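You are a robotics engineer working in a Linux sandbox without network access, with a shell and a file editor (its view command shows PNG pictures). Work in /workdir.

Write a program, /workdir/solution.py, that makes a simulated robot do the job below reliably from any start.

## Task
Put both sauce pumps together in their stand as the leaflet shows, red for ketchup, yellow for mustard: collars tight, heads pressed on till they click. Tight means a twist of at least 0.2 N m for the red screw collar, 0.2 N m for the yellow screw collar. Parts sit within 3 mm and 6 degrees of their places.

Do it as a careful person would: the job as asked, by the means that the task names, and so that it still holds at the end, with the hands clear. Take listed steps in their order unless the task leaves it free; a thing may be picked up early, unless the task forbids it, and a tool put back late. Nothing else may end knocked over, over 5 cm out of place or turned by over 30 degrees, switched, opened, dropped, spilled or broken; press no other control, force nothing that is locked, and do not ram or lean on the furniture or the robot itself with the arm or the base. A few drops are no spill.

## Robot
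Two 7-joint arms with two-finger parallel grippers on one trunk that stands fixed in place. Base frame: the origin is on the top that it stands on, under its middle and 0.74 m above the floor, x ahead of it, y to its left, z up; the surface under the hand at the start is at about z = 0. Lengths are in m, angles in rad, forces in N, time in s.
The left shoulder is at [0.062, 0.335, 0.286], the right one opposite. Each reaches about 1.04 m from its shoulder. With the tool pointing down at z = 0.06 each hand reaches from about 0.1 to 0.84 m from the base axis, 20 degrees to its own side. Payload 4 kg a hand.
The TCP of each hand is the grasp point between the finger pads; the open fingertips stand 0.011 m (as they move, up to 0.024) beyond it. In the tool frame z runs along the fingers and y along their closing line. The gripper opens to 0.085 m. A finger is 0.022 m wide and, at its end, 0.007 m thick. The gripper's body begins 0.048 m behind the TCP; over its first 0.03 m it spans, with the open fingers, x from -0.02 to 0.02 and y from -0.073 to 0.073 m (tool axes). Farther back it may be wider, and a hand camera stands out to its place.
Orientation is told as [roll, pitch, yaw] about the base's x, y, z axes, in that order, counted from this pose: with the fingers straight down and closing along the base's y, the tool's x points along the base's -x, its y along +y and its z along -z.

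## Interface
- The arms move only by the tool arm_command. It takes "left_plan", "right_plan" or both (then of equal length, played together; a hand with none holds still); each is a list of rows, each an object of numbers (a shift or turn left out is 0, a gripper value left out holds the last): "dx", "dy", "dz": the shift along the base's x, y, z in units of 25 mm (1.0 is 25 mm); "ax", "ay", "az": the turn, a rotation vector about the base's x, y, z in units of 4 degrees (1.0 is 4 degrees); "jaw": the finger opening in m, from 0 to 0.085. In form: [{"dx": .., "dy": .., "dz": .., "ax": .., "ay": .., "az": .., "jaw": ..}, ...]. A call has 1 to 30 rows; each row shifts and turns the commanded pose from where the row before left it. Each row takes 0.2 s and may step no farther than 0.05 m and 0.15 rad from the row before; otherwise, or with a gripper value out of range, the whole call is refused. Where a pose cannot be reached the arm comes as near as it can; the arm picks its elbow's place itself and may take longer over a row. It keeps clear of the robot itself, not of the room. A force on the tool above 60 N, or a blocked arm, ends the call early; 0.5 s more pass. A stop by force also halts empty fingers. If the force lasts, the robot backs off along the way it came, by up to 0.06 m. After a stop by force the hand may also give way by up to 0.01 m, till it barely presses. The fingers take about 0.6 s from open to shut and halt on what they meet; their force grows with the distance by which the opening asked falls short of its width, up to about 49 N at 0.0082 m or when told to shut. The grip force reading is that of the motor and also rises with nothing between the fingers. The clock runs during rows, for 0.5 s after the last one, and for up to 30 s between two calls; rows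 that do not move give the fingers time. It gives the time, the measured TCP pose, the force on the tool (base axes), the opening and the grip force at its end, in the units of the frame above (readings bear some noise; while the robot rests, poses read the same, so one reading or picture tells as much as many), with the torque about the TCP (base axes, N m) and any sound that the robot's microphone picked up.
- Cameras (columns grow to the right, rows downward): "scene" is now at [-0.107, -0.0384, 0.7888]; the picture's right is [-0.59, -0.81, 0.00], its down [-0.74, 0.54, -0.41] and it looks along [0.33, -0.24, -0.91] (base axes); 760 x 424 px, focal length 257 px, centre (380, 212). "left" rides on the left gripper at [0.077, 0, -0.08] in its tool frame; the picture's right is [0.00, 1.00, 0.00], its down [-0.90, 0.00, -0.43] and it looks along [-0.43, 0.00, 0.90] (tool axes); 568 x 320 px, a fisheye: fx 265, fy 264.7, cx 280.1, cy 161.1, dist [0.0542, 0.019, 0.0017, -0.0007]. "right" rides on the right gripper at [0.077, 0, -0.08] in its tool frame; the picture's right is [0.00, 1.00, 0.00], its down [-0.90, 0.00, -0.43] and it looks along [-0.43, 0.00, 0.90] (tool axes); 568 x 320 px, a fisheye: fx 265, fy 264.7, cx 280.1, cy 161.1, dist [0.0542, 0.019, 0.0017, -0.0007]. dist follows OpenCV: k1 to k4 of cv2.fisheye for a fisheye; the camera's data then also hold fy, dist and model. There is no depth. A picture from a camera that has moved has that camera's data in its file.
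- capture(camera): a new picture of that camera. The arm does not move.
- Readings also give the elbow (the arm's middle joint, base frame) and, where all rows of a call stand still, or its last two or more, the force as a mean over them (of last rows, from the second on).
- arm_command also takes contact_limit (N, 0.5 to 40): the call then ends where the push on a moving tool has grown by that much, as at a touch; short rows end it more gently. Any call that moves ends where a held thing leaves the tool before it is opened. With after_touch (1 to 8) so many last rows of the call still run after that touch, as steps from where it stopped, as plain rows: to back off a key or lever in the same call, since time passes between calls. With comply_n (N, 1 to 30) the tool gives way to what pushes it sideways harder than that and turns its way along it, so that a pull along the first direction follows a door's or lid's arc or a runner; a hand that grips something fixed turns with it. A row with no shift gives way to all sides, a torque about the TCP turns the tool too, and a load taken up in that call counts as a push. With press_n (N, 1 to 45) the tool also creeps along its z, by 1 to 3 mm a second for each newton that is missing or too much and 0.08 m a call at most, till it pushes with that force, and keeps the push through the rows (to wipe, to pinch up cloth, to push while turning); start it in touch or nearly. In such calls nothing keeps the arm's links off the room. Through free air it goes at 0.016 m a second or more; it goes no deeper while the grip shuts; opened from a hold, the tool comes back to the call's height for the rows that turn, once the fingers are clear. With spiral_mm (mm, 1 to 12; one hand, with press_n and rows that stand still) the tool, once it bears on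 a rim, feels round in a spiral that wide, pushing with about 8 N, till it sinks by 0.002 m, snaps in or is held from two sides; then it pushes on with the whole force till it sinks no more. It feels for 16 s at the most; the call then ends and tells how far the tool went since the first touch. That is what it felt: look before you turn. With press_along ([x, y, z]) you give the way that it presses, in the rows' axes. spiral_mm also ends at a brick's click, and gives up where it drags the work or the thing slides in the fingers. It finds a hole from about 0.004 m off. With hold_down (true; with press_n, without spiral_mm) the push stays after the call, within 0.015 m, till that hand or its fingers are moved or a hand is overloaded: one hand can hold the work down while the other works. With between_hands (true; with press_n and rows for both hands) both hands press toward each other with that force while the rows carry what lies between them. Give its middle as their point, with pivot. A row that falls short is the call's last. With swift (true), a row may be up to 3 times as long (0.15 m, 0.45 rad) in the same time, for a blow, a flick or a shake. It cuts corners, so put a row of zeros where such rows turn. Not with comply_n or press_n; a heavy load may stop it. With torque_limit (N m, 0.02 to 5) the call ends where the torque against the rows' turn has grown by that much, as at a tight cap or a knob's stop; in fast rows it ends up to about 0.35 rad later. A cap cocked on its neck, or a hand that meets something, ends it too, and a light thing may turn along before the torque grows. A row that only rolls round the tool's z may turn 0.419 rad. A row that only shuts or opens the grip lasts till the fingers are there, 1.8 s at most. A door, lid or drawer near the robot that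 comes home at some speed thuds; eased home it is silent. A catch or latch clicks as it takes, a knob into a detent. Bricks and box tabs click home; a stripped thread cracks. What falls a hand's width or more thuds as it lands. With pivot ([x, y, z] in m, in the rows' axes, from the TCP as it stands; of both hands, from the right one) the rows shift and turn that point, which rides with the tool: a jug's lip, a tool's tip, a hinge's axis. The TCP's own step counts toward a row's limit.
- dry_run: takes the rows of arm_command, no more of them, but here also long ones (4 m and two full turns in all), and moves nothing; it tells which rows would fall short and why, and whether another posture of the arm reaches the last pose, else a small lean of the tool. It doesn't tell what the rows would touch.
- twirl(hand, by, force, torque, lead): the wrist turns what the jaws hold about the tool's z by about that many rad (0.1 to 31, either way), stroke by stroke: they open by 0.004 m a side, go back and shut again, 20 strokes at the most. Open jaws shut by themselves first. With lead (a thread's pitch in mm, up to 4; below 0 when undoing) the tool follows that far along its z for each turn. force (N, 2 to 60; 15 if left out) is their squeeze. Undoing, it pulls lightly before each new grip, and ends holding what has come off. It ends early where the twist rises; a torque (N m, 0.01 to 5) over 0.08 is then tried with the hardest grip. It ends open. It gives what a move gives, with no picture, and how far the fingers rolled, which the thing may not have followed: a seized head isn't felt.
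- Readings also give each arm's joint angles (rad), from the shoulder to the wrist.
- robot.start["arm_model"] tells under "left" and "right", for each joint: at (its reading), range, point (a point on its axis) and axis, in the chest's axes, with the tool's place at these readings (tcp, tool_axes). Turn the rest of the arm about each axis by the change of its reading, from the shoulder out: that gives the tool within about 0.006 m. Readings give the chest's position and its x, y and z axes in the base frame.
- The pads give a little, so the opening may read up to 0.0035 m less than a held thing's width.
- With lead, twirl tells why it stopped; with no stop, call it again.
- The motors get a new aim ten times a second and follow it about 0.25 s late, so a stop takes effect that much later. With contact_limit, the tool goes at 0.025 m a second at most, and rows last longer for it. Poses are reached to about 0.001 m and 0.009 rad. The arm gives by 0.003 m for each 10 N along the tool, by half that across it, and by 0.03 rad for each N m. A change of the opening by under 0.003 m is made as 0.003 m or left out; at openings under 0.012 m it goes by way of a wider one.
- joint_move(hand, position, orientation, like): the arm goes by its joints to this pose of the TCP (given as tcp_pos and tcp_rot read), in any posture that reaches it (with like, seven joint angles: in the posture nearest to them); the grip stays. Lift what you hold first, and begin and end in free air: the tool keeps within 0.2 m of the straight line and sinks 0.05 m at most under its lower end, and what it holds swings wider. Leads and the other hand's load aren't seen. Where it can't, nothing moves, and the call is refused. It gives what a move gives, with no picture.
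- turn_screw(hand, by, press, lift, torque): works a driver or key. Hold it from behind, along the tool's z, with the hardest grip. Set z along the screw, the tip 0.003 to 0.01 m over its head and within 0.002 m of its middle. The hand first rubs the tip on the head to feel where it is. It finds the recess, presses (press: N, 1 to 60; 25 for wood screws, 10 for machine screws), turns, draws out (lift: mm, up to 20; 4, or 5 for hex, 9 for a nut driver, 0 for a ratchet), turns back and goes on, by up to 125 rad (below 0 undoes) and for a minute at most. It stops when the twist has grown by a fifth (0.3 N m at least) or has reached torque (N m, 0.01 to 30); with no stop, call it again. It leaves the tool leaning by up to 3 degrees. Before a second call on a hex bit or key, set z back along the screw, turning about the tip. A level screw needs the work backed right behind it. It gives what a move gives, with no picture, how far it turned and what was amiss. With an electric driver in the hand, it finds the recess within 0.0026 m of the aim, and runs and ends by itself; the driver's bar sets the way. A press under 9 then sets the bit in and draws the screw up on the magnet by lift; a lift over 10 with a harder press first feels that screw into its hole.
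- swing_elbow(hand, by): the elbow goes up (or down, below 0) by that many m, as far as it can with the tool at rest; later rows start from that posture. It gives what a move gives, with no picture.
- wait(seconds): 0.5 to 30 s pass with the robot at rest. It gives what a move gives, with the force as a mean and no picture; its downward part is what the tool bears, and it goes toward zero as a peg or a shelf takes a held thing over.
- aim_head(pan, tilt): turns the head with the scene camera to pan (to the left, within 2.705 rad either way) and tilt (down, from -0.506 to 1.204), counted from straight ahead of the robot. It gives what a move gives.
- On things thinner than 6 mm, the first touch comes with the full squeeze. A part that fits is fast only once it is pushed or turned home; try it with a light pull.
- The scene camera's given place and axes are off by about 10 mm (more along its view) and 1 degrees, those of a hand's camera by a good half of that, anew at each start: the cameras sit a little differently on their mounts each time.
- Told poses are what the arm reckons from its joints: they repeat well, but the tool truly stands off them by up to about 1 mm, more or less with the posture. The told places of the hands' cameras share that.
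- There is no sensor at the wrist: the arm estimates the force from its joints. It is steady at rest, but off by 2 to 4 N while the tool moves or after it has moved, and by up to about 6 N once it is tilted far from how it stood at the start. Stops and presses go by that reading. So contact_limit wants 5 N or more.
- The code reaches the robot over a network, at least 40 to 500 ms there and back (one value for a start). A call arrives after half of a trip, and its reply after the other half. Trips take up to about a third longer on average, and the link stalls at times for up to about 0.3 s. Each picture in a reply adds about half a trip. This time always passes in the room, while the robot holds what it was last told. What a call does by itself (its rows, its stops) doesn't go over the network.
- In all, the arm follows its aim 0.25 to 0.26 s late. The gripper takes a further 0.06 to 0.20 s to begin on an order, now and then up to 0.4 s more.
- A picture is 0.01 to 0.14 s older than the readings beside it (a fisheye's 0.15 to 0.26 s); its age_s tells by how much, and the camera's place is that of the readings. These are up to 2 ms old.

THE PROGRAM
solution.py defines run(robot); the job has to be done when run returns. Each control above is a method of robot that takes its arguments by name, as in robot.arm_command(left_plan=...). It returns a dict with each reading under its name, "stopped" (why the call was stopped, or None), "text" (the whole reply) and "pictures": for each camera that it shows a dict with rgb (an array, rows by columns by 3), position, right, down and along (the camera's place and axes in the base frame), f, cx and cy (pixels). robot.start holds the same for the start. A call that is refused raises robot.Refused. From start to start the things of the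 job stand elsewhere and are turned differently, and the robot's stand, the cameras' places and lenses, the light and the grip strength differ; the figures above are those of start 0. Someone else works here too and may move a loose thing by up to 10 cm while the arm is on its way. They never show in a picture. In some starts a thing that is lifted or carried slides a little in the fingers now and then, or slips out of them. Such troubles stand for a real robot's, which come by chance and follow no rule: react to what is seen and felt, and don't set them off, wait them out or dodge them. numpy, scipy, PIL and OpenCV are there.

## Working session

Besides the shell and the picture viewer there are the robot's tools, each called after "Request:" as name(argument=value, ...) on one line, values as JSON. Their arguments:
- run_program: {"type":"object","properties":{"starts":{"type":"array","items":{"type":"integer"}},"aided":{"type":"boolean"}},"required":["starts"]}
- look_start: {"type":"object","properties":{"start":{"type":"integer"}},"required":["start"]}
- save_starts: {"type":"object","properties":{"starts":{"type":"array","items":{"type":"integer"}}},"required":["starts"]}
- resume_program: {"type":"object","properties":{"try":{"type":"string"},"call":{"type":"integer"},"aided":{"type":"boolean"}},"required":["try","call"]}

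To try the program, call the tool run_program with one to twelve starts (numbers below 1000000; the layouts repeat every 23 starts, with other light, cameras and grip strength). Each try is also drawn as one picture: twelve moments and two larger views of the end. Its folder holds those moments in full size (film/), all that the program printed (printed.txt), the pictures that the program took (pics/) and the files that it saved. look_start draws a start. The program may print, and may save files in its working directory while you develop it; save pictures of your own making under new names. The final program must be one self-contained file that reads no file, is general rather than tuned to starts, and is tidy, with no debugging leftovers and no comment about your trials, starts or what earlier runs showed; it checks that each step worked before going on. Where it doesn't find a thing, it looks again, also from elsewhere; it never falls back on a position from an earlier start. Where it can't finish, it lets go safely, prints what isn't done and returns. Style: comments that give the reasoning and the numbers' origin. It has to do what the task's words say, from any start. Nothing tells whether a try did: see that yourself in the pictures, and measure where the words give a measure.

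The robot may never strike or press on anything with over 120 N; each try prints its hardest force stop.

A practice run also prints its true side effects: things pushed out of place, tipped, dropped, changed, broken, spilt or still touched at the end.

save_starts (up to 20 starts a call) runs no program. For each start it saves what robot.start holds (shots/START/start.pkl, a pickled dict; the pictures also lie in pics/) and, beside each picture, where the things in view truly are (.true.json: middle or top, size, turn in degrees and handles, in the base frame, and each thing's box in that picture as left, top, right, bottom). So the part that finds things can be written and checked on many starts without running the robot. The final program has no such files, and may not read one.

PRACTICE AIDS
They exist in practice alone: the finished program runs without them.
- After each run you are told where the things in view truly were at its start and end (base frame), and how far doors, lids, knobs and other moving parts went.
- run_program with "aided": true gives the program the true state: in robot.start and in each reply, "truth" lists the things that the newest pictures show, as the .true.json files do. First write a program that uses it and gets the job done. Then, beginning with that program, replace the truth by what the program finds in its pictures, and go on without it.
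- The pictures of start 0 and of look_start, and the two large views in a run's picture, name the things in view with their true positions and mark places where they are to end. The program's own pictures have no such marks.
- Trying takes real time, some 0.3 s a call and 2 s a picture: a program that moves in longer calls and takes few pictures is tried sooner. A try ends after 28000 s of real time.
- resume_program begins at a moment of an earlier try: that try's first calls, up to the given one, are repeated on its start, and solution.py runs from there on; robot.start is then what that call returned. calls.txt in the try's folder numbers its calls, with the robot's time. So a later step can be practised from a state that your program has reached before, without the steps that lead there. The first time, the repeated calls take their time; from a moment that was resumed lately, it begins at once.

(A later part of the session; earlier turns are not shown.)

View /workdir/tmp/a.png

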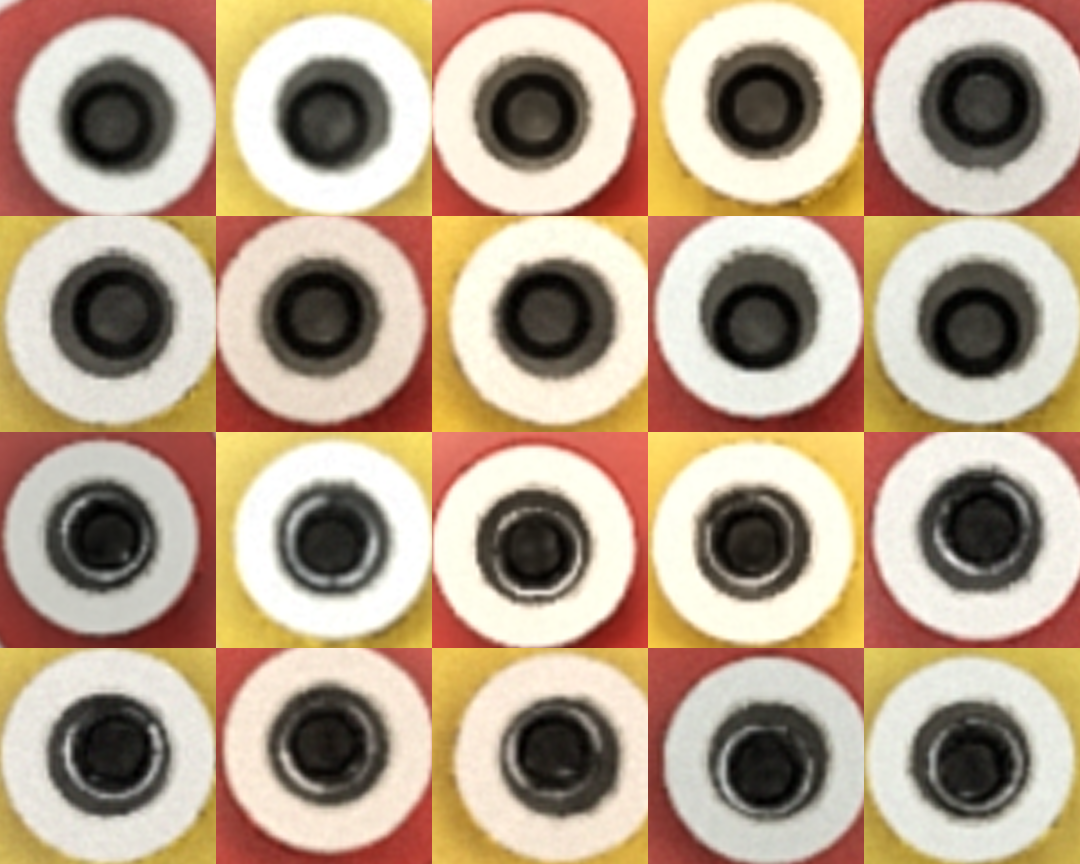

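```bash
cd /workdir && wc -l src/*.py && cat src/80_job.py
```

```text
   105 src/00_head.py
   136 src/10_solids.py
    98 src/20_view.py
    79 src/30_things.py
    46 src/35_parts.py
   144 src/40_arm.py
   149 src/50_fit.py
   229 src/55_find.py
   276 src/60_hand.py
   216 src/65_plan.py
   195 src/70_counter.py
   425 src/80_job.py
  2098 total


# ---------------------------------------------------------------- the job

# The leaflet's steps, in its order: each part with its host, the height of the host's mouth, and what else a Place
# takes. A piston and a head rub with 6 to 10 N; the fingers hold some 40 N along the pads.
STEPS = {JAR: (STAND, 60.3, dict(depth=54.3, lean=45)),
         LID: (JAR, 100, dict(depth=6, lean=30, push=20)),
         BARREL: (LID, 25, dict(depth=110, drop=20)),
         BALL: (BARREL, 113, dict(depth=60, drop=68, lean=60)),
         SPRING: (BARREL, 113, dict(depth=58, drop=46)),
         PLUNGER: (BARREL, 113, dict(depth=18, rub=7)),
         COLLAR: (PLUNGER, 66, dict(depth=56, lean=30)),
         HEAD: (PLUNGER, 66, dict(depth=12, lean=15, rub=7, push=27))}
TOUCH = 7  # N: a moving arm's force reading is off by up to 4
PITCH = 3  # mm; a collar goes down two turns
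TWIST = 0.35  # N m: the 0.2 asked for, and room for the error of a torque that is reckoned from the joints
GRIPPED = np.r_[0.8 * MM, 0.3 * MM, 0.3 * MM, 0.4 * DEG, 0.7 * DEG, 2 * DEG]  # how far a part sits off, in tool axes
SLID = np.r_[5 * MM, 0.4 * MM, 6 * MM, 1 * DEG, 10 * DEG, 8 * DEG]
ATTEMPTS = 6


def seated(off, height):
    """Whether a part that is so far off its place sits in it: one that doesn't stands high, aslant or far aside."""
    return np.hypot(*off.p[:2]) < 0.004 and off.p[2] < height and off.tilt < 5 * DEG


class Job:
    def __init__(self, robot):
        self.cell = Cell(robot)
        self.counter = Counter(self.cell)
        self.stand = None
        self.pumps = {sauce: {} for sauce in SAUCES}  # the parts that are in place, by kind
        self.finished = {sauce: [] for sauce in SAUCES}  # the kinds whose steps are done
        self.doubted = {}  # where things were when a picture failed to show them, during this step

    @property
    def built(self):
        return [self.stand, *(part for pump in self.pumps.values() for part in pump.values())]

    @property
    def loose(self):
        return [thing for thing in self.counter.others(*self.built) if thing.kind in STEPS]

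    def place_of(self, kind, sauce):
        host, height, fitting = STEPS[kind]
        if kind is JAR:
            return Place(self.stand, (BAY_X[sauce], 0, height), **fitting)
        return Place(self.pumps[sauce][host], (0, 0, height), **fitting, yaw=self.stand.pose.yaw if kind is HEAD else None)

    def places_aside(self, part):
        """Places to put a part down. A barrel would topple and a ball roll, so they go to the boards."""
        if part.kind in (BARREL, BALL):
            spot, depth = (SOCKET, 30) if part.kind is BARREL else (TEE, 0)
            places = [Place(board, mouth, depth) for board, mouth in on_boards(spot, self.cell.things)]
            return [place for place in places if overlap(part.at(place.pose), self.loose) < -0.003]
        yaws = np.arange(0, 360 / part.kind.symmetry, 45) * DEG if part.kind.symmetry else [0]
        return [Place(Thing(part.kind, Pose.flat(*spot, yaw)), (0, 0, 0), 0)
                for spot in self.counter.free_spots(part, self.stand.pose.p) for yaw in yaws]

    # ---- taking a part

    def watch(self, part, view):
        """Make sure that the part is where it was, and that nothing near it has been moved."""
        near = [thing for thing in self.counter.others(part, *self.built)
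                if thing.kind is not LEAFLET and np.linalg.norm(thing.middle - part.middle) < 0.2]
        strays = self.counter.strays(near, view) + ([] if self.counter.review(part, [view]) else [part])
        # What has been looked for and found again in the same place just doesn't show from here.
        strays = [thing for thing in strays
                  if thing not in self.doubted or np.linalg.norm(self.doubted[thing] - thing.middle) > 0.004]
        for thing in strays:
            self.doubted[thing] = thing.middle
            self.counter.lose(thing)
        if strays:
            raise Trouble(f"the {' and the '.join(map(str, strays))} is not where it was")

    def come_down(self, visit, look):
        """Bring the open fingers round a part. `look` refits the part to a picture, at each of three heights."""
        hand, part = visit.hand, visit.part
        hand.other.park()
        hand.jaw(OPEN)
        hand.travel(visit.posture, visit.top)
        planned, relative = part.at(part.pose), part.pose.inverse() @ visit.tool
        top = visit.top.p[2] - visit.tool.p[2]
        over = part.skin[:, 2].max() + 0.015 - visit.tool.p[2] - (gripper(OPEN) @ np.r_[visit.tool.R[2], -1]).min()

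        def tool(rise):
            look(part, hand.look())
            if np.linalg.norm(part.middle - planned.middle) > 0.005 or part.pose.apart(planned.pose)[1] > 8 * DEG:
                raise Trouble(f"the {part} lies otherwise than it seemed from afar")
            return (part.pose @ relative).shifted(rise * EZ)

        if over < top - 0.025:
            hand.glide(tool(over))
        hand.glide(tool(min(over, top)), jaw=visit.opening)
        if not hand.glide(part.pose @ relative, 0.025, contact_limit=8) and hand.pose.apart(part.pose @ relative)[0] > 0.002:
            raise Trouble(f"the fingers met something on their way to the {part}")
        hand.settle(tool(0))

    def take(self, visit):
        hand, part = visit.hand, visit.part
        part.pose = visit.tool @ visit.grip.tool.inverse()  # of its equivalent poses, the one that the grip means
        self.come_down(visit, self.watch)
        hand.jaw(0)
        self.counter.touched.add(part)
        if abs(hand.gap - visit.grip.width) > 0.003:
            hand.jaw(max(visit.opening, hand.gap + LETTING_GO))
            self.counter.lose(part)
            raise Trouble(f"the fingers did not close on the {part} as they should")
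        self.cell.things.remove(part)
        hold = hand.pose.inverse() @ part.pose
        centred = -(hold @ visit.grip.tool).p[1] * EY  # the fingers have pushed it to their middle
        hand.load, hand.hold, hand.width = part, hold.shifted(centred), hand.gap
        hand.glide(hand.aim.shifted(0.02 * EZ), 0.04)
        hand.glide(hand.aim.shifted((visit.top.p[2] - hand.aim.p[2]) * EZ))
        self.review_load(hand, hand.look())

    def review_load(self, hand, view):
        """Fit the part in the fingers; unless it is clearly seen to have slid, it is taken to sit firm."""
        tool, part = hand.pose, hand.load
        pads, held = tool @ Pose((fingertip(hand.gap) - 0.008) * EZ), tool @ hand.hold

        def fitted(pose, slack, reaches, handicap):
            thing = part.at(pose)
            fit([([thing], slack, pads)], [view], self.cell.things, reaches)
            share, n = support(thing, [view], self.cell.things)
            return share * n / (n + 10) - handicap, thing.pose

        options = [(0.2, held), fitted(held, GRIPPED, (6, 4, 2.5, 1.5, 1.5), 0)]
        if options[-1][0] < 0.7:
            options += [fitted(held.turned(swing * DEG * tool.R[:, 1], pads.p).shifted(-slide * MM * EZ), SLID,
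                               (12, 8, 5, 3, 2, 1.5), 0.08) for slide in (0, 6) for swing in (0, -8, 8)]
        hand.hold = tool.inverse() @ max(options, key=lambda option: option[0])[1]

    # ---- leaving a part

    def sight(self, host, views, *parts):
        """Copies of a host and of what is built with it, moved as one body to where these pictures show them.

        Working relative to these, the errors of arm and camera drop out. The `parts` may hide some of them.
        """
        body = [thing for thing in self.built if thing not in parts] if host in self.built else [host]
        copies = {thing: thing.at(thing.pose) for thing in body}
        if host in self.cell.things:
            others = [*parts, *self.counter.others(*parts, *body)]
            fit([(list(copies.values()), spread(1.2, 0.4, 0.1, 0.3))], views, others, (5, 3, 2, 1.5))
        return copies

    def sight_host(self, host, views, *parts):
        """Where the host is in these pictures. It has some play in its own seat, and a plunger may lean."""
        copies = self.sight(host, views, *parts)
        if host in self.cell.things:
            others = [*parts, *(copies.get(thing, thing) for thing in self.counter.others(host, *parts))]
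            play = spread(0.6, 0.1, 1.5 if host.kind is PLUNGER else 0.1, 0.4)
            fit([([copies[host]], play, Pose(copies[host].pose.p))], views, others, (4, 2.5, 1.5, 1.5))
        return copies[host]

    def leave(self, visit):
        """Carry the part to its place, put it in and let go."""
        hand, place, part = visit.hand, visit.place, visit.hand.load
        hand.travel(visit.posture, visit.top)
        seen, mouth = copy.copy(place), max(place.depth, visit.drop)

        def tool(rise):
            return seen.pose_near(visit.tool @ hand.hold, part.kind).shifted(rise * EZ) @ hand.hold.inverse()

        for attempt in range(4):
            for rise in (0.025, 0.008)[attempt > 0:]:
                hand.glide(tool(mouth + rise))
                view = hand.look()
                self.review_load(hand, view)
                seen.host = self.sight_host(place.host, [view], part.at(hand.pose @ hand.hold))
            hand.settle(tool(mouth + 0.005))
            # A part that is let fall is let go at the height where the fingers have room, however it sits in them.
            goal = tool(0).shifted((visit.tool.p[2] - tool(0).p[2]) * EZ) if visit.drop else tool(0)
            if self.lower(hand, goal, visit):
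                break
        else:
            raise Trouble(f"the {part} does not go into its place")
        hand.load, part.pose = None, place.pose_near(hand.pose @ hand.hold, part.kind)
        self.cell.things.append(part)
        hand.jaw(visit.opening)
        self.rise(hand, visit)

    def lower(self, hand, goal, visit):
        """Down to the goal, and slowest at the mouth, since a stop acts 0.25 s late. On a rim, feel for the way in."""
        place, kind = visit.place, hand.load.kind
        aim = goal.shifted(hand.aim.p - hand.pose.p - (0 if visit.drop else MM) * EZ)
        inside = aim.shifted(max(place.depth - visit.drop - 0.003, 0) * EZ)
        if hand.glide(inside, 0.004, contact_limit=TOUCH + place.rub) and inside.p[2] > aim.p[2]:
            hand.glide(aim, 0.01, contact_limit=TOUCH + place.rub)
        home = goal.p[2] + (0.007 if kind is HEAD and place.depth else 0.0025)  # a head rests 5 mm above its click
        if hand.pose.p[2] > home and kind is not BALL and place.depth:
            hand.push(TOUCH + place.rub + 3, spiral_mm=4)
        if hand.pose.p[2] < home and place.push:
            hand.push(place.push)
        return hand.pose.p[2] < home

    def rise(self, hand, visit):
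        hand.glide(hand.aim.shifted(0.015 * EZ), 0.03)
        hand.glide(hand.aim.shifted(max(visit.top.p[2] - hand.aim.p[2], 0) * EZ))

    def inspect(self, hand, part, place, count=2):
        """Look at a part from several sides. Returns its pose relative to its place; None if it isn't seen there."""
        hand.jaw(OPEN)
        if part.kind in (BALL, SPRING):  # they show only straight down the bore
            views = self.counter.look_round(hand, place.host.pose(place.mouth), 1, 0.16, (0.1, 3))
        else:
            views = self.counter.look_round(hand, part.pose(part.kind.height * EZ), count, 0.2, (45, 30), [hand.look()])
        copies = self.sight(place.host, views, part)
        error = copies[place.host].pose @ place.host.pose.inverse()
        fitted, others = part.at(error @ part.pose), [copies.get(thing, thing) for thing in self.counter.others(part)]
        fit([([fitted], spread(1.5, 3, 3, 4))], views, others, (8, 5, 3, 2, 1.5))
        share, n = support(fitted, views, others)
        return (error @ place.pose).inverse() @ fitted.pose if share >= FOUND or part.kind in (BALL, SPRING) else None

    # ---- the steps

    def move(self, part, places, depth=0):
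        """Bring a part to one of the places, or a step nearer to that. Returns the last visit if it got there."""
        planner = Planner(self.cell, part, self.loose)
        plan = planner.transfer(places) or not depth and planner.transfer(self.places_aside(part))
        if not plan:
            raise Trouble(f"no hand can move the {part}")
        take, leave = plan
        if take.blockers or leave.blockers:
            blocker = (take.blockers + leave.blockers)[0]
            if depth == 2:
                raise Trouble(f"the {part} and the {blocker} are in each other's way")
            self.move(blocker, self.places_aside(blocker), depth + 1)
            return None
        self.take(take)
        far, angle = take.hand.hold.apart(take.grip.tool.inverse())
        if far > 0.004 or angle > 8 * DEG:
            leave = self.way_to_leave(take.hand, [leave.place])
        self.leave(leave)
        return leave if leave.place in places else None

    def way_to_leave(self, hand, places):
        """A visit that suits the way in which the part now sits in the fingers."""
        planner, grip = Planner(self.cell, hand.load, self.loose), Grip(hand.hold.inverse(), hand.gap)
        visit = planner.best_visit(hand, planner.leavings(grip, places), hand.joints)
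        if not visit or visit.blockers:
            raise Trouble(f"the {hand.load} can't be put there as it is held")
        return visit

    def choose(self, kind, sauce):
        """The loose part for a step; of two alike the nearer."""
        for search in (self.counter.search_nearby, self.counter.search_everywhere):
            search()
            parts = [thing for thing in self.loose if thing.kind is kind and (thing.colour == sauce or thing.colour not in SAUCES)]
            if parts:
                return min(parts, key=lambda part: np.linalg.norm(part.middle - self.stand.middle))
        raise Trouble(f"no {kind.name} was found for the {sauce} pump")

    def clear_stand(self):
        """Put aside the parts that lie in the bays, or that the pumps would shut in."""
        pumps = [Thing(PUMP, self.place_of(JAR, sauce).pose) for sauce in SAUCES]
        for part in sorted(self.loose, key=lambda part: -part.kind.height):
            for _ in range(3):
                depth = overlap(part, pumps)
                if part.kind is JAR or depth < -0.045 or depth < -0.002 and Planner(self.cell, part, self.loose, pumps).can_take():
                    break
                self.move(part, self.places_aside(part), 1)

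    def put_in(self, kind, sauce):
        place = self.place_of(kind, sauce)
        for _ in range(5):
            part = self.choose(kind, sauce)
            if visit := self.move(part, [place]):
                break
        else:
            raise Trouble(f"the {part} did not get to its place")
        for count in (2, 4):  # in doubt, look from more sides
            off = self.inspect(visit.hand, part, place, count)
            if kind in (BALL, SPRING) or off and seated(off, 0.008 if kind is HEAD else 0.0025):
                break
        else:
            if off:
                part.pose = place.pose @ off
            else:
                self.counter.lose(part)
            raise Trouble(f"the {part} does not sit in its place")
        # No part has more than about 1.2 mm of play, and only a plunger can lean.
        if kind not in (BALL, SPRING):
            R = off.R if kind is PLUNGER else turn(off.yaw * EZ)
            part.pose = place.pose @ Pose(off.p.clip(-0.0012, 0.0012) * [1, 1, 0], R)
        self.pumps[sauce][kind] = part

    def best_hand(self, part, visits):
        """The best of these visits to a part that is in place, by either hand."""
        planner = Planner(self.cell, part, self.loose)
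        visits = [planner.best_visit(hand, visits, hand.joints) for hand in self.cell.hands]
        visits = [visit for visit in visits if visit and not visit.blockers]
        if not visits:
            raise Trouble(f"no hand reaches the {part} from above")
        return min(visits, key=lambda visit: visit.cost + visit.seconds + 8 * visit.hand.parked)

    def over_pump(self, part, grip):
        """Bring the open fingers round a part that is in place. Returns the visit."""
        visit = self.best_hand(part, Planner(self.cell, part, self.loose).takings(grip))
        visit.part = part.at(part.pose)

        def look(thing, view):
            thing.pose = self.sight_host(part, [view]).pose

        self.come_down(visit, look)
        return visit

    def tighten(self, sauce):
        collar = self.pumps[sauce][COLLAR]
        visit = self.over_pump(collar, grips(COLLAR)[0])
        hand = visit.hand
        reply = self.cell.call("twirl", hand=hand.name, by=20, lead=PITCH, torque=TWIST)
        hand.aim = hand.pose
        self.rise(hand, visit)
        seat = Place(self.pumps[sauce][LID], (0, 0, 25), 12)
        collar.pose = seat.pose
        off = self.inspect(hand, collar, seat)
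        if off and not seated(off, 0.0025):
            collar.pose = seat.pose.shifted(off.p[2] * EZ)
        if "torque asked for" not in str(reply["stopped"]) or not off or not seated(off, 0.0025):
            raise Trouble(f"the {collar} is not tight")

    def press(self, head):
        """Push a head down with the shut fingertips, some 6 N at a time, till it snaps."""
        grip = Grip(Pose((0, 0, HEAD.height + 0.009 + fingertip(0)), TOOL_DOWN), 0)
        visits = [Visit(head, grip, head.pose @ turned @ grip.tool, 0, 0) for turned in equivalents(Pose(), COLLAR)]
        visit = self.best_hand(head, visits)
        hand = visit.hand
        hand.other.park()
        hand.travel(visit.posture, visit.top)
        hand.jaw(0)
        hand.glide(visit.tool, 0.04)
        rest = hand.read("contact_force")[2]
        for _ in range(20):
            hand.rows([{"dz": -0.08}, {}, {}, {}])
            hand.aim = hand.aim.shifted(-0.002 * EZ)
            if "snap" in self.cell.heard or hand.read("contact_force")[2] - rest > 50:  # the robot stops at 60 N
                break
        self.rise(hand, visit)
        return hand

    def point_spout(self, head, place):
        """Turn a head, and the plunger with it, till its spout points over the label."""
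        visit = self.over_pump(head, next(grip for grip in grips(HEAD) if grip.tool.axis[2] < -0.99))
        hand = visit.hand
        hand.jaw(0)
        hand.glide(hand.aim.turned(-(place.pose.inverse() @ visit.part.pose).yaw * EZ, visit.part.pose.p))
        hand.jaw(visit.opening)
        self.rise(hand, visit)
        head.pose = Pose(head.pose.p, place.pose.R)
        return hand

    def click(self, sauce):
        head, place = self.pumps[sauce][HEAD], self.place_of(HEAD, sauce)
        hand = min(self.cell.hands, key=lambda hand: hand.parked)
        if "snap" not in self.cell.heard:
            hand = self.press(head)
        for _ in range(3):
            off = self.inspect(hand, head, place)
            if not off:
                del self.pumps[sauce][HEAD]
                self.counter.lose(head)
                raise Trouble(f"the {head} is no longer on its pump")
            head.pose = place.pose @ Pose(R=turn(off.yaw * EZ))
            if "snap" not in self.cell.heard or not seated(off, 0.003):
                self.cell.heard = ""
                raise Trouble(f"the {head} has not clicked home")
            if abs(off.yaw) < 3 * DEG:
                return
            hand = self.point_spout(head, place)
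        raise Trouble(f"the spout of the {head} does not point to the front")

    def step(self, kind, sauce):
        if kind is JAR:
            self.counter.search_nearby()
            self.clear_stand()
        if kind not in self.pumps[sauce]:
            self.put_in(kind, sauce)
        if kind is COLLAR:
            self.tighten(sauce)
        if kind is HEAD:
            self.click(sauce)

    def withdraw(self):
        """After trouble: the hand goes up, and puts down what it still holds."""
        for hand in self.cell.hands:
            if hand.load and hand.dropped():
                hand.load.pose = hand.pose @ hand.hold
                self.counter.lose(hand.load)
                hand.load = None
            lowest = carried(hand.tool_balls(), hand.pose.p[None], hand.pose.R[None])[0] @ [0, 0, 1, -1]
            hand.aim = hand.pose
            hand.glide(hand.aim.shifted(max(0.21 - lowest.min(), 0) * EZ), 0.06)
            if hand.load:
                self.leave(self.way_to_leave(hand, self.places_aside(hand.load)))

    def run(self):
        self.stand = self.counter.survey()
        for kind, sauce in itertools.product(STEPS, SAUCES):
            self.doubted, self.cell.heard = {}, ""
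            for attempt in range(ATTEMPTS if len(self.finished[sauce]) == list(STEPS).index(kind) else 0):
                self.cell.setbacks = attempt
                try:
                    self.withdraw()
                    self.step(kind, sauce)
                    self.finished[sauce].append(kind)
                    break
                except Trouble as trouble:
                    print(f"{sauce} {kind.name}: {trouble}")


def run(robot):
    job = Job(robot)
    try:
        job.run()
        job.withdraw()
        for hand in job.cell.hands:
            hand.park()
    except Trouble as trouble:
        print(trouble)
    for sauce, finished in job.finished.items():
        missing = [kind.name for kind in STEPS if kind not in finished]
        print(f"{sauce} pump: " + (f"not done: {', '.join(missing)}" if missing else "done"))
```

```bash
cd /workdir && cat src/60_hand.py src/65_plan.py
```

```text
# ---------------------------------------------------------------- moving

TRAVEL_ROOM = 0.02  # kept round the arm and its load on free moves
BLIND_HEIGHT = 0.28  # the leaflet's easel, the tallest thing on the counter, is 0.265 m high


class Trouble(Exception):
    """Something didn't go as planned; the caller looks again and tries anew."""


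class Cell:
    """The robot and what it knows of its surroundings."""

    def __init__(self, robot):
        self.robot, self.readings, self.heard = robot, robot.start, ""
        self.things = []
        self.floor = BLIND_HEIGHT  # nothing goes lower till the counter has been surveyed
        self.hands = [Hand(self, name) for name in HANDS]
        self.setbacks, self.rng = 0, np.random.default_rng(0)

    def waver(self, n):
        """Random costs that grow with the setbacks in a step, so that what has failed is tried another way."""
        return self.rng.uniform(0, min(3 * self.setbacks, 12), n)

    def call(self, name, **arguments):
        try:
            reply = getattr(self.robot, name)(**arguments)
        except self.robot.Refused as refusal:
            raise Trouble(f"{name} was refused: {refusal}") from None
        if "left_tcp_pos" in reply:
            self.readings = reply
        self.heard += str(reply.get("heard", ""))
        return reply

    def photograph(self, camera):
        self.call("wait", seconds=0.6)  # the arm settles, and a fisheye's picture is up to 0.26 s old
        bulk = []
        for hand in self.hands:
            bulk += [carried(gripper(hand.gap), hand.pose.p[None], hand.pose.R[None])[0],
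                     hand.arm.link_balls(hand.joints)[0, :None if hand.camera is not camera else -4],
                     [[*hand.arm.shoulder[:2], z, 0.048] for z in np.arange(0.04, 0.3, 0.03)]]
        return View(self.call("capture", camera=camera.name)["pictures"][camera.name], camera, np.vstack(bulk))


class Hand:
    """One arm with its gripper and camera."""

    def __init__(self, cell, name):
        self.cell, self.name, self.arm = cell, name, Arm(cell.readings, name)
        self.camera = Camera(name)
        self.aim = self.pose  # rows count from the commanded pose, which is not told
        self.load, self.hold, self.width = None, None, 0.0  # the thing in the fingers, its pose in the tool frame
        self.parked = False
        self.base = Thing(Kind("base", [cylinder(96, 0, 340)]), Pose(self.arm.shoulder * [1, 1, 0]))

    # ---- readings

    def read(self, key):
        return np.array(self.cell.readings[f"{self.name}_{key}"])

    @property
    def pose(self):
        return Pose(self.read("tcp_pos"), Rotation.from_euler("xyz", self.read("tcp_rot")).as_matrix() @ TOOL_DOWN)

    @property
    def joints(self):
        return self.read("joint angles")

    @property
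    def gap(self):
        return float(self.read("finger_gap").clip(0, OPEN))

    @property
    def other(self):
        return self.cell.hands[self.cell.hands[0] is self]

    def remoteness(self, point):
        """How ill this hand suits for looking at a point, in metres; an arm that is out already is nearer."""
        return np.linalg.norm(self.arm.shoulder - point) + 0.15 * self.parked

    def look(self):
        return self.cell.photograph(self.camera)

    # ---- room

    def bulk(self, q):
        """The arm in this posture as an obstacle for the other one."""
        p, _, joints, _ = self.arm.forward(q)
        knots = np.vstack([joints[0, [1, 3, 5]], p]) / MM
        return Thing(Kind("arm", [rod(width, a - 30 * unit(b - a), b + 30 * unit(b - a))
                                  for width, a, b in zip((140, 130, 220), knots, knots[1:])]))

    def obstacles(self):
        return [MAST, self.other.base, self.other.bulk(self.other.joints), *self.cell.things]

    def tool_balls(self):
        """The gripper and its load as spheres in the tool frame."""
        return np.vstack([gripper(self.gap), *([self.load.at(self.hold).balls] if self.load else [])])

    def room(self, q, balls, obstacles, floor=None):
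        """For each posture the room round the links and round these spheres, which ride with the tool."""
        p, R, joints, _ = self.arm.forward(q)
        links, tool = self.arm.link_balls(q)[:, 3:], carried(balls, p, R)
        floor = self.cell.floor if floor is None else floor
        room = clearance(np.hstack([links[:, 9:], tool]), [self.base, *obstacles], floor)
        room = np.minimum(room, clearance(links[:, :9], obstacles))
        shoulder, upper_arm = joints[:, 1:2], joints[:, 3:4] - joints[:, 1:2]
        offset = tool[..., :3] - shoulder
        share = ((offset * upper_arm).sum(-1) / (upper_arm ** 2).sum(-1)).clip(0, 1)
        to_upper_arm = np.linalg.norm(offset - share[..., None] * upper_arm, axis=-1) - tool[..., 3] - 0.07
        return np.minimum(room, to_upper_arm.min(1))

    # ---- free moves, by the joints

    def route(self, goal):
        """Postures that lead to the goal along clear straight lines in joint space: direct, or by way of higher ones."""
        start, balls, obstacles = self.joints, self.tool_balls(), self.obstacles()
        ends = np.array([start, goal])
        ends_p, ends_room = self.arm.forward(ends)[0], self.room(ends, balls, obstacles)

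        def clear(a, b):
            path = np.linspace(a, b, int(np.abs(b - a).max() / 0.03) + 2)
            # An end that is tight itself asks for less, but the room has to grow away from it.
            away = np.linalg.norm(self.arm.forward(path)[0][:, None] - ends_p, axis=2)
            needed = np.minimum((ends_room - 0.003 + 0.1 * away).min(1), TRAVEL_ROOM)
            return (self.room(path, balls, obstacles) >= needed).all()

        def shifted(q, by):
            pose = self.arm.pose(q)
            return self.arm.solve(pose.p[None] + by, pose.R[None], q[None], 6)[0][0]

        def detours():
            yield []
            for up in (0.05, 0.1, 0.18, 0.28):
                a, b = shifted(start, up * EZ), shifted(goal, up * EZ)
                yield from ([a], [b], [shifted((start + goal) / 2, up * EZ)], [a, b])
            # Two trees of clear ways grow from the ends till they meet.
            rng, trees = np.random.default_rng(0), ([[start]], [[goal]])
            for k in range(1500):
                mine, theirs = trees[k % 2], trees[1 - k % 2]
                aim = (start + rng.random() * (goal - start) + rng.normal(0, 0.6, 7)).clip(self.arm.low, self.arm.high)
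                way = min(mine, key=lambda way: np.linalg.norm(way[-1] - aim))
                q = way[-1] + (aim - way[-1]) * min(1, rng.uniform(0.1, 0.7) / np.abs(aim - way[-1]).max())
                if clear(way[-1], q):
                    mine.append(way + [q])
                    rest = min(theirs, key=lambda way: np.linalg.norm(way[-1] - q))
                    if clear(q, rest[-1]):
                        yield (way + [q] + rest[::-1])[::-1 if k % 2 else 1][1:-1]

        for vias in detours():
            knots = [start, *vias, goal]
            if all(clear(a, b) for a, b in zip(knots, knots[1:])):
                for k in range(len(knots) - 2, 0, -1):
                    if clear(knots[k - 1], knots[k + 1]):
                        del knots[k]
                return [q for a, b in zip(knots, knots[1:]) for q in self._legs(a, b)]
        raise Trouble(f"no clear way for the {self.name} arm")

    def _legs(self, a, b):
        """Split a line till joint_move has no reason to leave it: it wants 0.2 m of bow and 0.05 m of sag at most."""
        p = self.arm.forward(np.linspace(a, b, 11))[0]
        bow = np.linalg.norm(p - np.linspace(p[0], p[-1], 11), axis=1).max()
        if bow < 0.14 and p[:, 2].min() > p[[0, -1], 2].min() - 0.03:
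            return [b]
        return self._legs(a, (a + b) / 2) + self._legs((a + b) / 2, b)

    def travel(self, goal, pose=None):
        """Go to a posture; `pose` is the exact pose that it stands for."""
        legs, splits = self.route(goal), 0
        self.parked = False
        while legs:
            aim = pose if pose is not None and len(legs) == 1 else self.arm.pose(legs[0])
            try:
                reply = self.cell.call("joint_move", hand=self.name, position=aim.p.tolist(), like=legs[0].tolist(),
                                       orientation=roll_pitch_yaw(aim.R @ TOOL_DOWN))
            except Trouble:  # the robot finds no way of its own for so long a leg
                if splits == 3:
                    self.cell.setbacks += 1
                    raise
                legs, splits = [(self.joints + legs[0]) / 2, *legs], splits + 1
                continue
            self.aim = self.pose if reply["stopped"] else aim
            self.check_load()
            if reply["stopped"]:
                raise Trouble(f"the {self.name} arm was stopped: {reply['stopped']}")
            del legs[0]

    def best_of(self, poses, extra_costs):
        """Of these poses the one that is cheapest to reach with room round it, as (posture, pose)."""
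        extra_costs = extra_costs + self.cell.waver(len(poses))
        spanned = [i for i, pose in enumerate(poses) if self.arm.spans(pose)]
        options = [(cost + extra_costs[i], i, q)
                   for i, found in zip(spanned, self.arm.postures([poses[i] for i in spanned], self.joints, 6))
                   for cost, q in found]
        balls, obstacles = self.tool_balls(), self.obstacles()
        for _, i, q in sorted(options, key=lambda option: option[0]):
            if self.room(q[None], balls, obstacles)[0] >= TRAVEL_ROOM:
                return q, poses[i]
        raise Trouble(f"the {self.name} arm reaches none of the poses")

    def parking(self):
        """A posture high up and turned out to the arm's own side, out of the other arm's way."""
        if self.parked:
            return self.joints
        heading = np.sign(self.arm.shoulder[1]) * 55 * DEG
        spot = self.arm.shoulder + turn(heading * EZ) @ [0.42, 0, 0.16]
        poses = [Pose(spot, turn(heading * EZ) @ turn(-lean * EY) @ turn(yaw * EZ) @ TOOL_DOWN)
                 for lean in (0, 30 * DEG) for yaw in np.arange(8) * 45 * DEG]
        return min((option for found in self.arm.postures(poses, self.joints, 6) for option in found),
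                   key=lambda option: option[0])[1]

    def park(self):
        if not self.parked:
            self.travel(self.parking())
            self.parked = True

    # ---- straight moves and the fingers

    def rows(self, rows, **guard):
        reply = self.cell.call("arm_command", **{f"{self.name}_plan": rows}, **guard)
        self.check_load()
        return reply

    def dropped(self):
        return self.gap < max(self.width - 0.004, self.width / 2)

    def check_load(self):
        if self.load and self.dropped():
            raise Trouble(f"the {self.load} slipped out of the fingers")

    def glide(self, pose, speed=0.1, jaw=None, **guard):
        """A straight move. Returns whether it got to its end; a stop that no guard asked for is trouble."""
        start = self.aim
        far, angle = start.apart(pose)
        n = min(int(max(far / (0.2 * speed), angle / 0.1)) + 1, 30)  # a row lasts 0.2 s
        step = np.r_[(pose.p - start.p) / 0.025, turn_vector(pose.R @ start.R.T) / (4 * DEG)] / n
        rows = [dict(zip(("dx", "dy", "dz", "ax", "ay", "az"), step.tolist()))] * n
        self.aim = pose
        stopped = self.rows(rows + ([] if jaw is None else [{"jaw": float(jaw)}]), **guard)["stopped"]
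        if stopped:  # the command then lies on the line, as far along as the tool got
            self.aim = start.towards(pose, (self.pose.p - start.p) @ (pose.p - start.p) / max(far, MM) ** 2)
            if not guard:
                raise Trouble(f"the {self.name} arm was stopped: {stopped}")
        return not stopped

    def push(self, force, **feeling):
        """Creep straight down till the tool pushes with this force."""
        self.rows([{}] * 3, press_n=force, press_along=[0, 0, -1], **feeling)
        self.aim = self.pose

    def settle(self, pose):
        """Make up for what the arm falls short by: its aims lie on a grid of 1 mm, and its joints stick."""
        self.glide(pose, 0.03)
        for _ in range(2):
            error = pose.p - self.pose.p
            if np.hypot(*error[:2]) > 0.0006:
                self.glide(self.aim.shifted(0.8 * error * [1, 1, 0]))

    def jaw(self, gap):
        if gap == 0 or abs(gap - self.gap) > 0.002:
            self.rows([{"jaw": float(min(gap, OPEN))}])


def camera_pose(target, direction, distance, roll=0.0):
    """The tool pose whose camera looks at the target along `direction`. At roll 0 it rides on the far side."""
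    level = unit(direction * [1, 1, 0])
    down = turn(roll * direction) @ unit(np.cross(direction, np.cross(-level - EZ, direction)))
    return Pose(target - distance * direction, np.transpose([np.cross(down, direction), down, direction])) \
        @ CAMERA.inverse()


def slant(heading, off_vertical):
    """A direction that points down, leaning toward a heading."""
    return turn(heading * EZ) @ [np.sin(off_vertical), 0, -np.cos(off_vertical)]


# ---------------------------------------------------------------- grips, places, and the choice among them

FINGER_ROOM = 0.0014  # the least room round a finger; the ball's tee leaves little more
TAKING = ((0.020, 0), (0.009, 4))  # how much wider than a part the fingers come down, and what that costs
LETTING_GO = 0.009
BLOCKER_COST = 100  # costs are about seconds, and clearing a thing away takes a minute and has its risks


class Grip:
    """The tool's pose in a part's frame, and the width between the pads."""

    def __init__(self, tool, width, cost=0.0):
        self.tool, self.width, self.cost = tool, width, cost


def side_grips(kind, width, band, heights, headings=(0,), spots=(0,), cost=0):
    """The ways to close the pads on the band of a part between two heights; in mm and degrees.

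    The tool leans about its closing line; `heights` are those of the pads' lowest corner, `spots` lie along y.
    """
    line, part = np.outer(np.arange(band[0] + 0.5, band[1]), EZ), Thing(kind)
    for lean, (k, height), beyond in itertools.product(range(-90, 91, 15), enumerate(heights), (7, 4, 0, -3)):
        tips = Pose((-np.sign(lean) * beyond, 0, height + 11 * abs(np.sin(lean * DEG))), turn(lean * DEG * EY) @ TOOL_DOWN)
        across, _, behind = tips.local(line).T
        touch = ((np.abs(across) < 9) & (behind < -2) & (behind > -35)).sum()  # a pad is 22 by 37 mm
        if touch < min(len(line), 3) or beyond and not lean:
            continue
        price = cost + 1.5 * k + 0.12 * abs(lean) + 0.0018 * lean ** 2 + 0.05 * abs(beyond)
        price += 6 * max(1 - touch / min(len(line), 12), 0)
        tcp = Pose(tips.p * MM - fingertip(width * MM) * tips.axis, tips.R)
        for heading, spot in itertools.product(headings, spots):
            tool = Pose.flat(0, spot * MM, 0, heading * DEG) @ tcp
            if clearance(carried(gripper((width + 6) * MM), tool.p[None], tool.R[None]), [part], -1)[0] > FINGER_ROOM:
                yield Grip(tool, width * MM, price + 0.1 * abs(spot))


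@functools.cache
def grips(kind):
    """All grips on a kind of part, the best first. The widths are what the fingers read."""
    ways = {JAR: [(58, (60, 100), (70, 82), (90,), (0, -25, 25)),
                  (2.5, (80, 100), (85,), (0,), (-53.8, 53.8), 12)],  # by an end wall, where the sides are out of reach
            LID: [(35.6, (10, 25), (12,), range(0, 180, 15))],
            BARREL: [(33.5, (110, 113), (104, 98))],
            BALL: [(12, (3, 9), (1, 2))],
            SPRING: [(17.6, (0, 40), (28, 22))],
            PLUNGER: [(10.5, (11, 66), (45, 35, 28))],
            COLLAR: [(44.5, (0, 18), (5, 9)), (18.5, (18, 24), (19.3,), (0,), (0,), 12)],  # or by its boss, in a bay
            HEAD: [(35.5, (25, 30), (12, 18), range(0, 360, 15))]}
    return sorted((grip for way in ways[kind] for grip in side_grips(kind, *way)), key=lambda grip: grip.cost)


def equivalents(pose, kind):
    """The poses in which a thing of this kind looks the same. A round one that lies has its y level in the first."""
    n, first = (kind.symmetry, 0) if kind.symmetry else (18, np.arctan2(pose.R[2, 1], pose.R[2, 0]))
    poses = [pose @ Pose(R=turn((first + 2 * np.pi * k / n) * EZ)) for k in range(n)]
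    if kind is SPRING and pose.tilt > 45 * DEG:  # its ends are alike
        poses += [pose @ Pose(kind.height * EZ, TOOL_DOWN) for pose in poses]
    return poses


class Place:
    """Where a part goes: upright, `depth` below a point of its host, the mouth. In mm and degrees.

    The part may be let go up to `drop` above its place, by a tool that leans by up to `lean`. It rubs with `rub` on
    its way in and is pressed home with `push`, both in N.
    """

    def __init__(self, host, mouth, depth, drop=0, lean=90, rub=0, push=0, yaw=None):
        self.host, self.mouth, self.depth = host, np.multiply(mouth, MM), depth * MM
        self.drop, self.lean, self.rub, self.push, self.yaw = drop * MM, lean * DEG, rub, push, yaw

    @property
    def pose(self):
        yaw = self.host.pose.yaw if self.yaw is None else self.yaw
        return Pose.flat(*self.host.pose(self.mouth) - self.depth * EZ, yaw)

    def pose_near(self, pose, kind):
        """Of the equivalent poses in this place, the one that is least turned from a given one."""
        twist = (self.pose.inverse() @ pose).yaw
        if kind.symmetry:
            twist = round(twist * kind.symmetry / (2 * np.pi)) * 2 * np.pi / kind.symmetry
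        return self.pose @ Pose(R=turn(twist * EZ))


class Visit:
    """A way straight down to a tool pose and up again, to take a part or to leave it."""

    def __init__(self, part, grip, tool, opening, cost, place=None, drop=0.0):
        self.part, self.grip, self.tool, self.opening = part, grip, tool, opening
        self.cost, self.place, self.drop = cost, place, drop
        self.hand = self.top = self.posture = None
        self.blockers, self.seconds = [], 0.0


class Planner:
    """Chooses hand and grip for one part. `loose` things may be cleared out of the way; all others stay."""

    def __init__(self, cell, part, loose, imagined=()):
        self.cell, self.part = cell, part
        self.loose = [thing for thing in loose if thing is not part]
        self.fixed = [thing for thing in [*cell.things, *imagined] if thing is not part and thing not in loose]
        self.robot = {hand: [MAST, hand.other.base, hand.other.bulk(hand.other.parking())] for hand in cell.hands}

    def _crowding(self, tools, part, grip, opening):
        """For each tool pose, what it costs to have the fingers there, open and shut; infinite if they can't be."""
        p, R = np.array([tool.p for tool in tools]), np.array([tool.R for tool in tools])
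        opened, shut = (carried(gripper(gap), p, R) for gap in (opening, grip.width))
        both = np.hstack([opened, shut])
        fixed = np.minimum(clearance(both, self.fixed, 0, 0.01), clearance(opened, [part], 0, 0.01))
        loose = clearance(both, self.loose, -1, 0.012)
        beside = clearance(both, [thing for thing in self.fixed if thing.kind in (STAND, LEAFLET)], -1, 0.008)
        cost = 600 * (0.012 - loose.clip(0)) + 600 * (0.008 - beside) + BLOCKER_COST * (loose < 0.003)
        return np.where(fixed > FINGER_ROOM, cost + self.cell.waver(len(tools)), np.inf)

    def _usable(self, pose, grip, lean):
        tools = [turned @ grip.tool for turned in equivalents(pose, self.part.kind)]
        return [tool for tool in tools if -tool.axis[2] > np.cos(lean + 5 * DEG)
                and any(hand.arm.spans(tool) for hand in self.cell.hands)]

    def takings(self, grip):
        """The ways to take the part with a grip, as far as the gripper alone decides."""
        tools, visits = self._usable(self.part.pose, grip, 75 * DEG), []
        for margin, price in TAKING if tools else ():
            opening = min(grip.width + margin, OPEN)
            visits += [Visit(self.part, grip, tool, opening, cost + price + 20 * (1 + tool.axis[2]))
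                       for tool, cost in zip(tools, self._crowding(tools, self.part, grip, opening)) if cost < np.inf]
        return visits

    def leavings(self, grip, places):
        """Likewise to leave it, from the least height at which the fingers have room."""
        visits, opening = [], grip.width + LETTING_GO
        for place in places:
            tools, part = self._usable(place.pose, grip, place.lean), self.part.at(place.pose)
            for drop in np.arange(0, place.drop + MM / 2, MM) if tools else ():
                raised = [tool.shifted(drop * EZ) for tool in tools]
                if place.drop and self._crowding(raised[:1], part, grip, opening)[0] == np.inf:
                    continue
                visits += [Visit(part, grip, tool, opening, cost, place, drop)
                           for tool, cost in zip(raised, self._crowding(raised, part, grip, opening)) if cost < np.inf]
                break
        return visits

    def _complete(self, hand, visit, posture):
        """The visit with the arm's way up from this posture, and what stands in that way; None if there is none."""
        grip, tool = visit.grip, visit.tool
        load = self.part.at(grip.tool.inverse()).balls
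        fingers = np.vstack([gripper(visit.opening), gripper(grip.width)])
        rises = np.arange(0, 0.3, 0.01)
        p, R = tool.p + np.outer(rises, EZ), np.tile(tool.R, (len(rises), 1, 1))
        everything = carried(np.vstack([gripper(OPEN), fingers, load]), p, R)
        free = clearance(everything, self.fixed + self.loose, self.cell.floor, 0.03) > TRAVEL_ROOM + 0.002
        free &= clearance(carried(fingers, p, R), [visit.part], 0, 0.03) > TRAVEL_ROOM
        free &= rises > (visit.place.depth - visit.drop + 0.025 if visit.place else 0)
        n = free.argmax() + 1
        path = hand.arm.follow(posture, [Pose(p[n - 1], tool.R)]) if free.any() else None
        to_robot = -1 if path is None else hand.room(path, fingers, self.robot[hand], -1).min()
        if to_robot < 0.008:
            return None
        column = carried(fingers, p[:n], R[:n])
        if min(clearance(column, self.fixed).min(), clearance(column[:, :len(fingers) // 2], [visit.part]).min()) < FINGER_ROOM:
            return None
        links = hand.arm.link_balls(path)[:, 3:]
        if clearance(links, self.fixed).min() < 0.01:
            return None
        swept = np.hstack([column, carried(load, p[:n], R[:n])])[0 if visit.place else 1:]
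        done = copy.copy(visit)
        done.hand, done.top, done.posture = hand, Pose(p[n - 1], tool.R), path[-1]
        done.blockers = [thing for thing in self.loose if min(clearance(links, [thing], -1).min() - 0.007,
                                                              clearance(column, [thing], -1).min(),
                                                              clearance(swept, [thing], -1).min() + 0.002) < 0.003]
        done.cost = visit.cost % BLOCKER_COST + BLOCKER_COST * len(done.blockers) + 300 * max(0.04 - to_robot, 0)
        return done

    def best_visit(self, hand, visits, near, limit=np.inf):
        """The visit that is best for a hand that comes from the posture `near`."""
        visits = sorted((visit for visit in visits if visit.cost < limit and hand.arm.spans(visit.tool)),
                        key=lambda visit: visit.cost)[:36]
        found = hand.arm.postures([visit.tool for visit in visits], near, 8)
        options = [(visit.cost + seconds, seconds, visit, q) for visit, some in zip(visits, found) for seconds, q in some]
        best = None
        for total, seconds, visit, q in sorted(options, key=lambda option: option[0])[:25]:
            if best and total >= best.cost + best.seconds:
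                break
            done = self._complete(hand, visit, q)
            if done and (not best or done.cost + seconds < best.cost + best.seconds):
                best, done.seconds = done, seconds
        return best

    def can_take(self):
        return any(self.best_visit(hand, takings, hand.joints)
                   for grip in grips(self.part.kind) for takings in [self.takings(grip)] for hand in self.cell.hands)

    def transfer(self, places):
        """The best pair of visits that takes the part to one of the places; None if there is none."""
        options = [(grip.cost + min(visit.cost for visit in takings), grip, takings)
                   for grip in grips(self.part.kind)
                   if any(-grip.tool.axis[2] > np.cos(place.lean + DEG) for place in places)
                   for takings in [self.takings(grip)] if takings]
        best, best_total, limit = None, np.inf, np.inf
        for cost, grip, takings in sorted(options, key=lambda option: option[0]):
            if cost > limit:
                break
            leavings = self.leavings(grip, places)
            if cost + min((visit.cost for visit in leavings), default=np.inf) >= limit:
                continue
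            for hand in self.cell.hands:
                take = self.best_visit(hand, takings, hand.joints, limit - grip.cost)
                leave = take and self.best_visit(hand, leavings, take.posture, limit - grip.cost - take.cost)
                if leave:
                    cost = grip.cost + take.cost + leave.cost
                    total = cost + 0.5 * (take.seconds + leave.seconds + 8 * (not hand.other.parked))
                    if total < best_total:
                        best, best_total, limit = (take, leave), total, min(limit, cost + 2)
        return best
```

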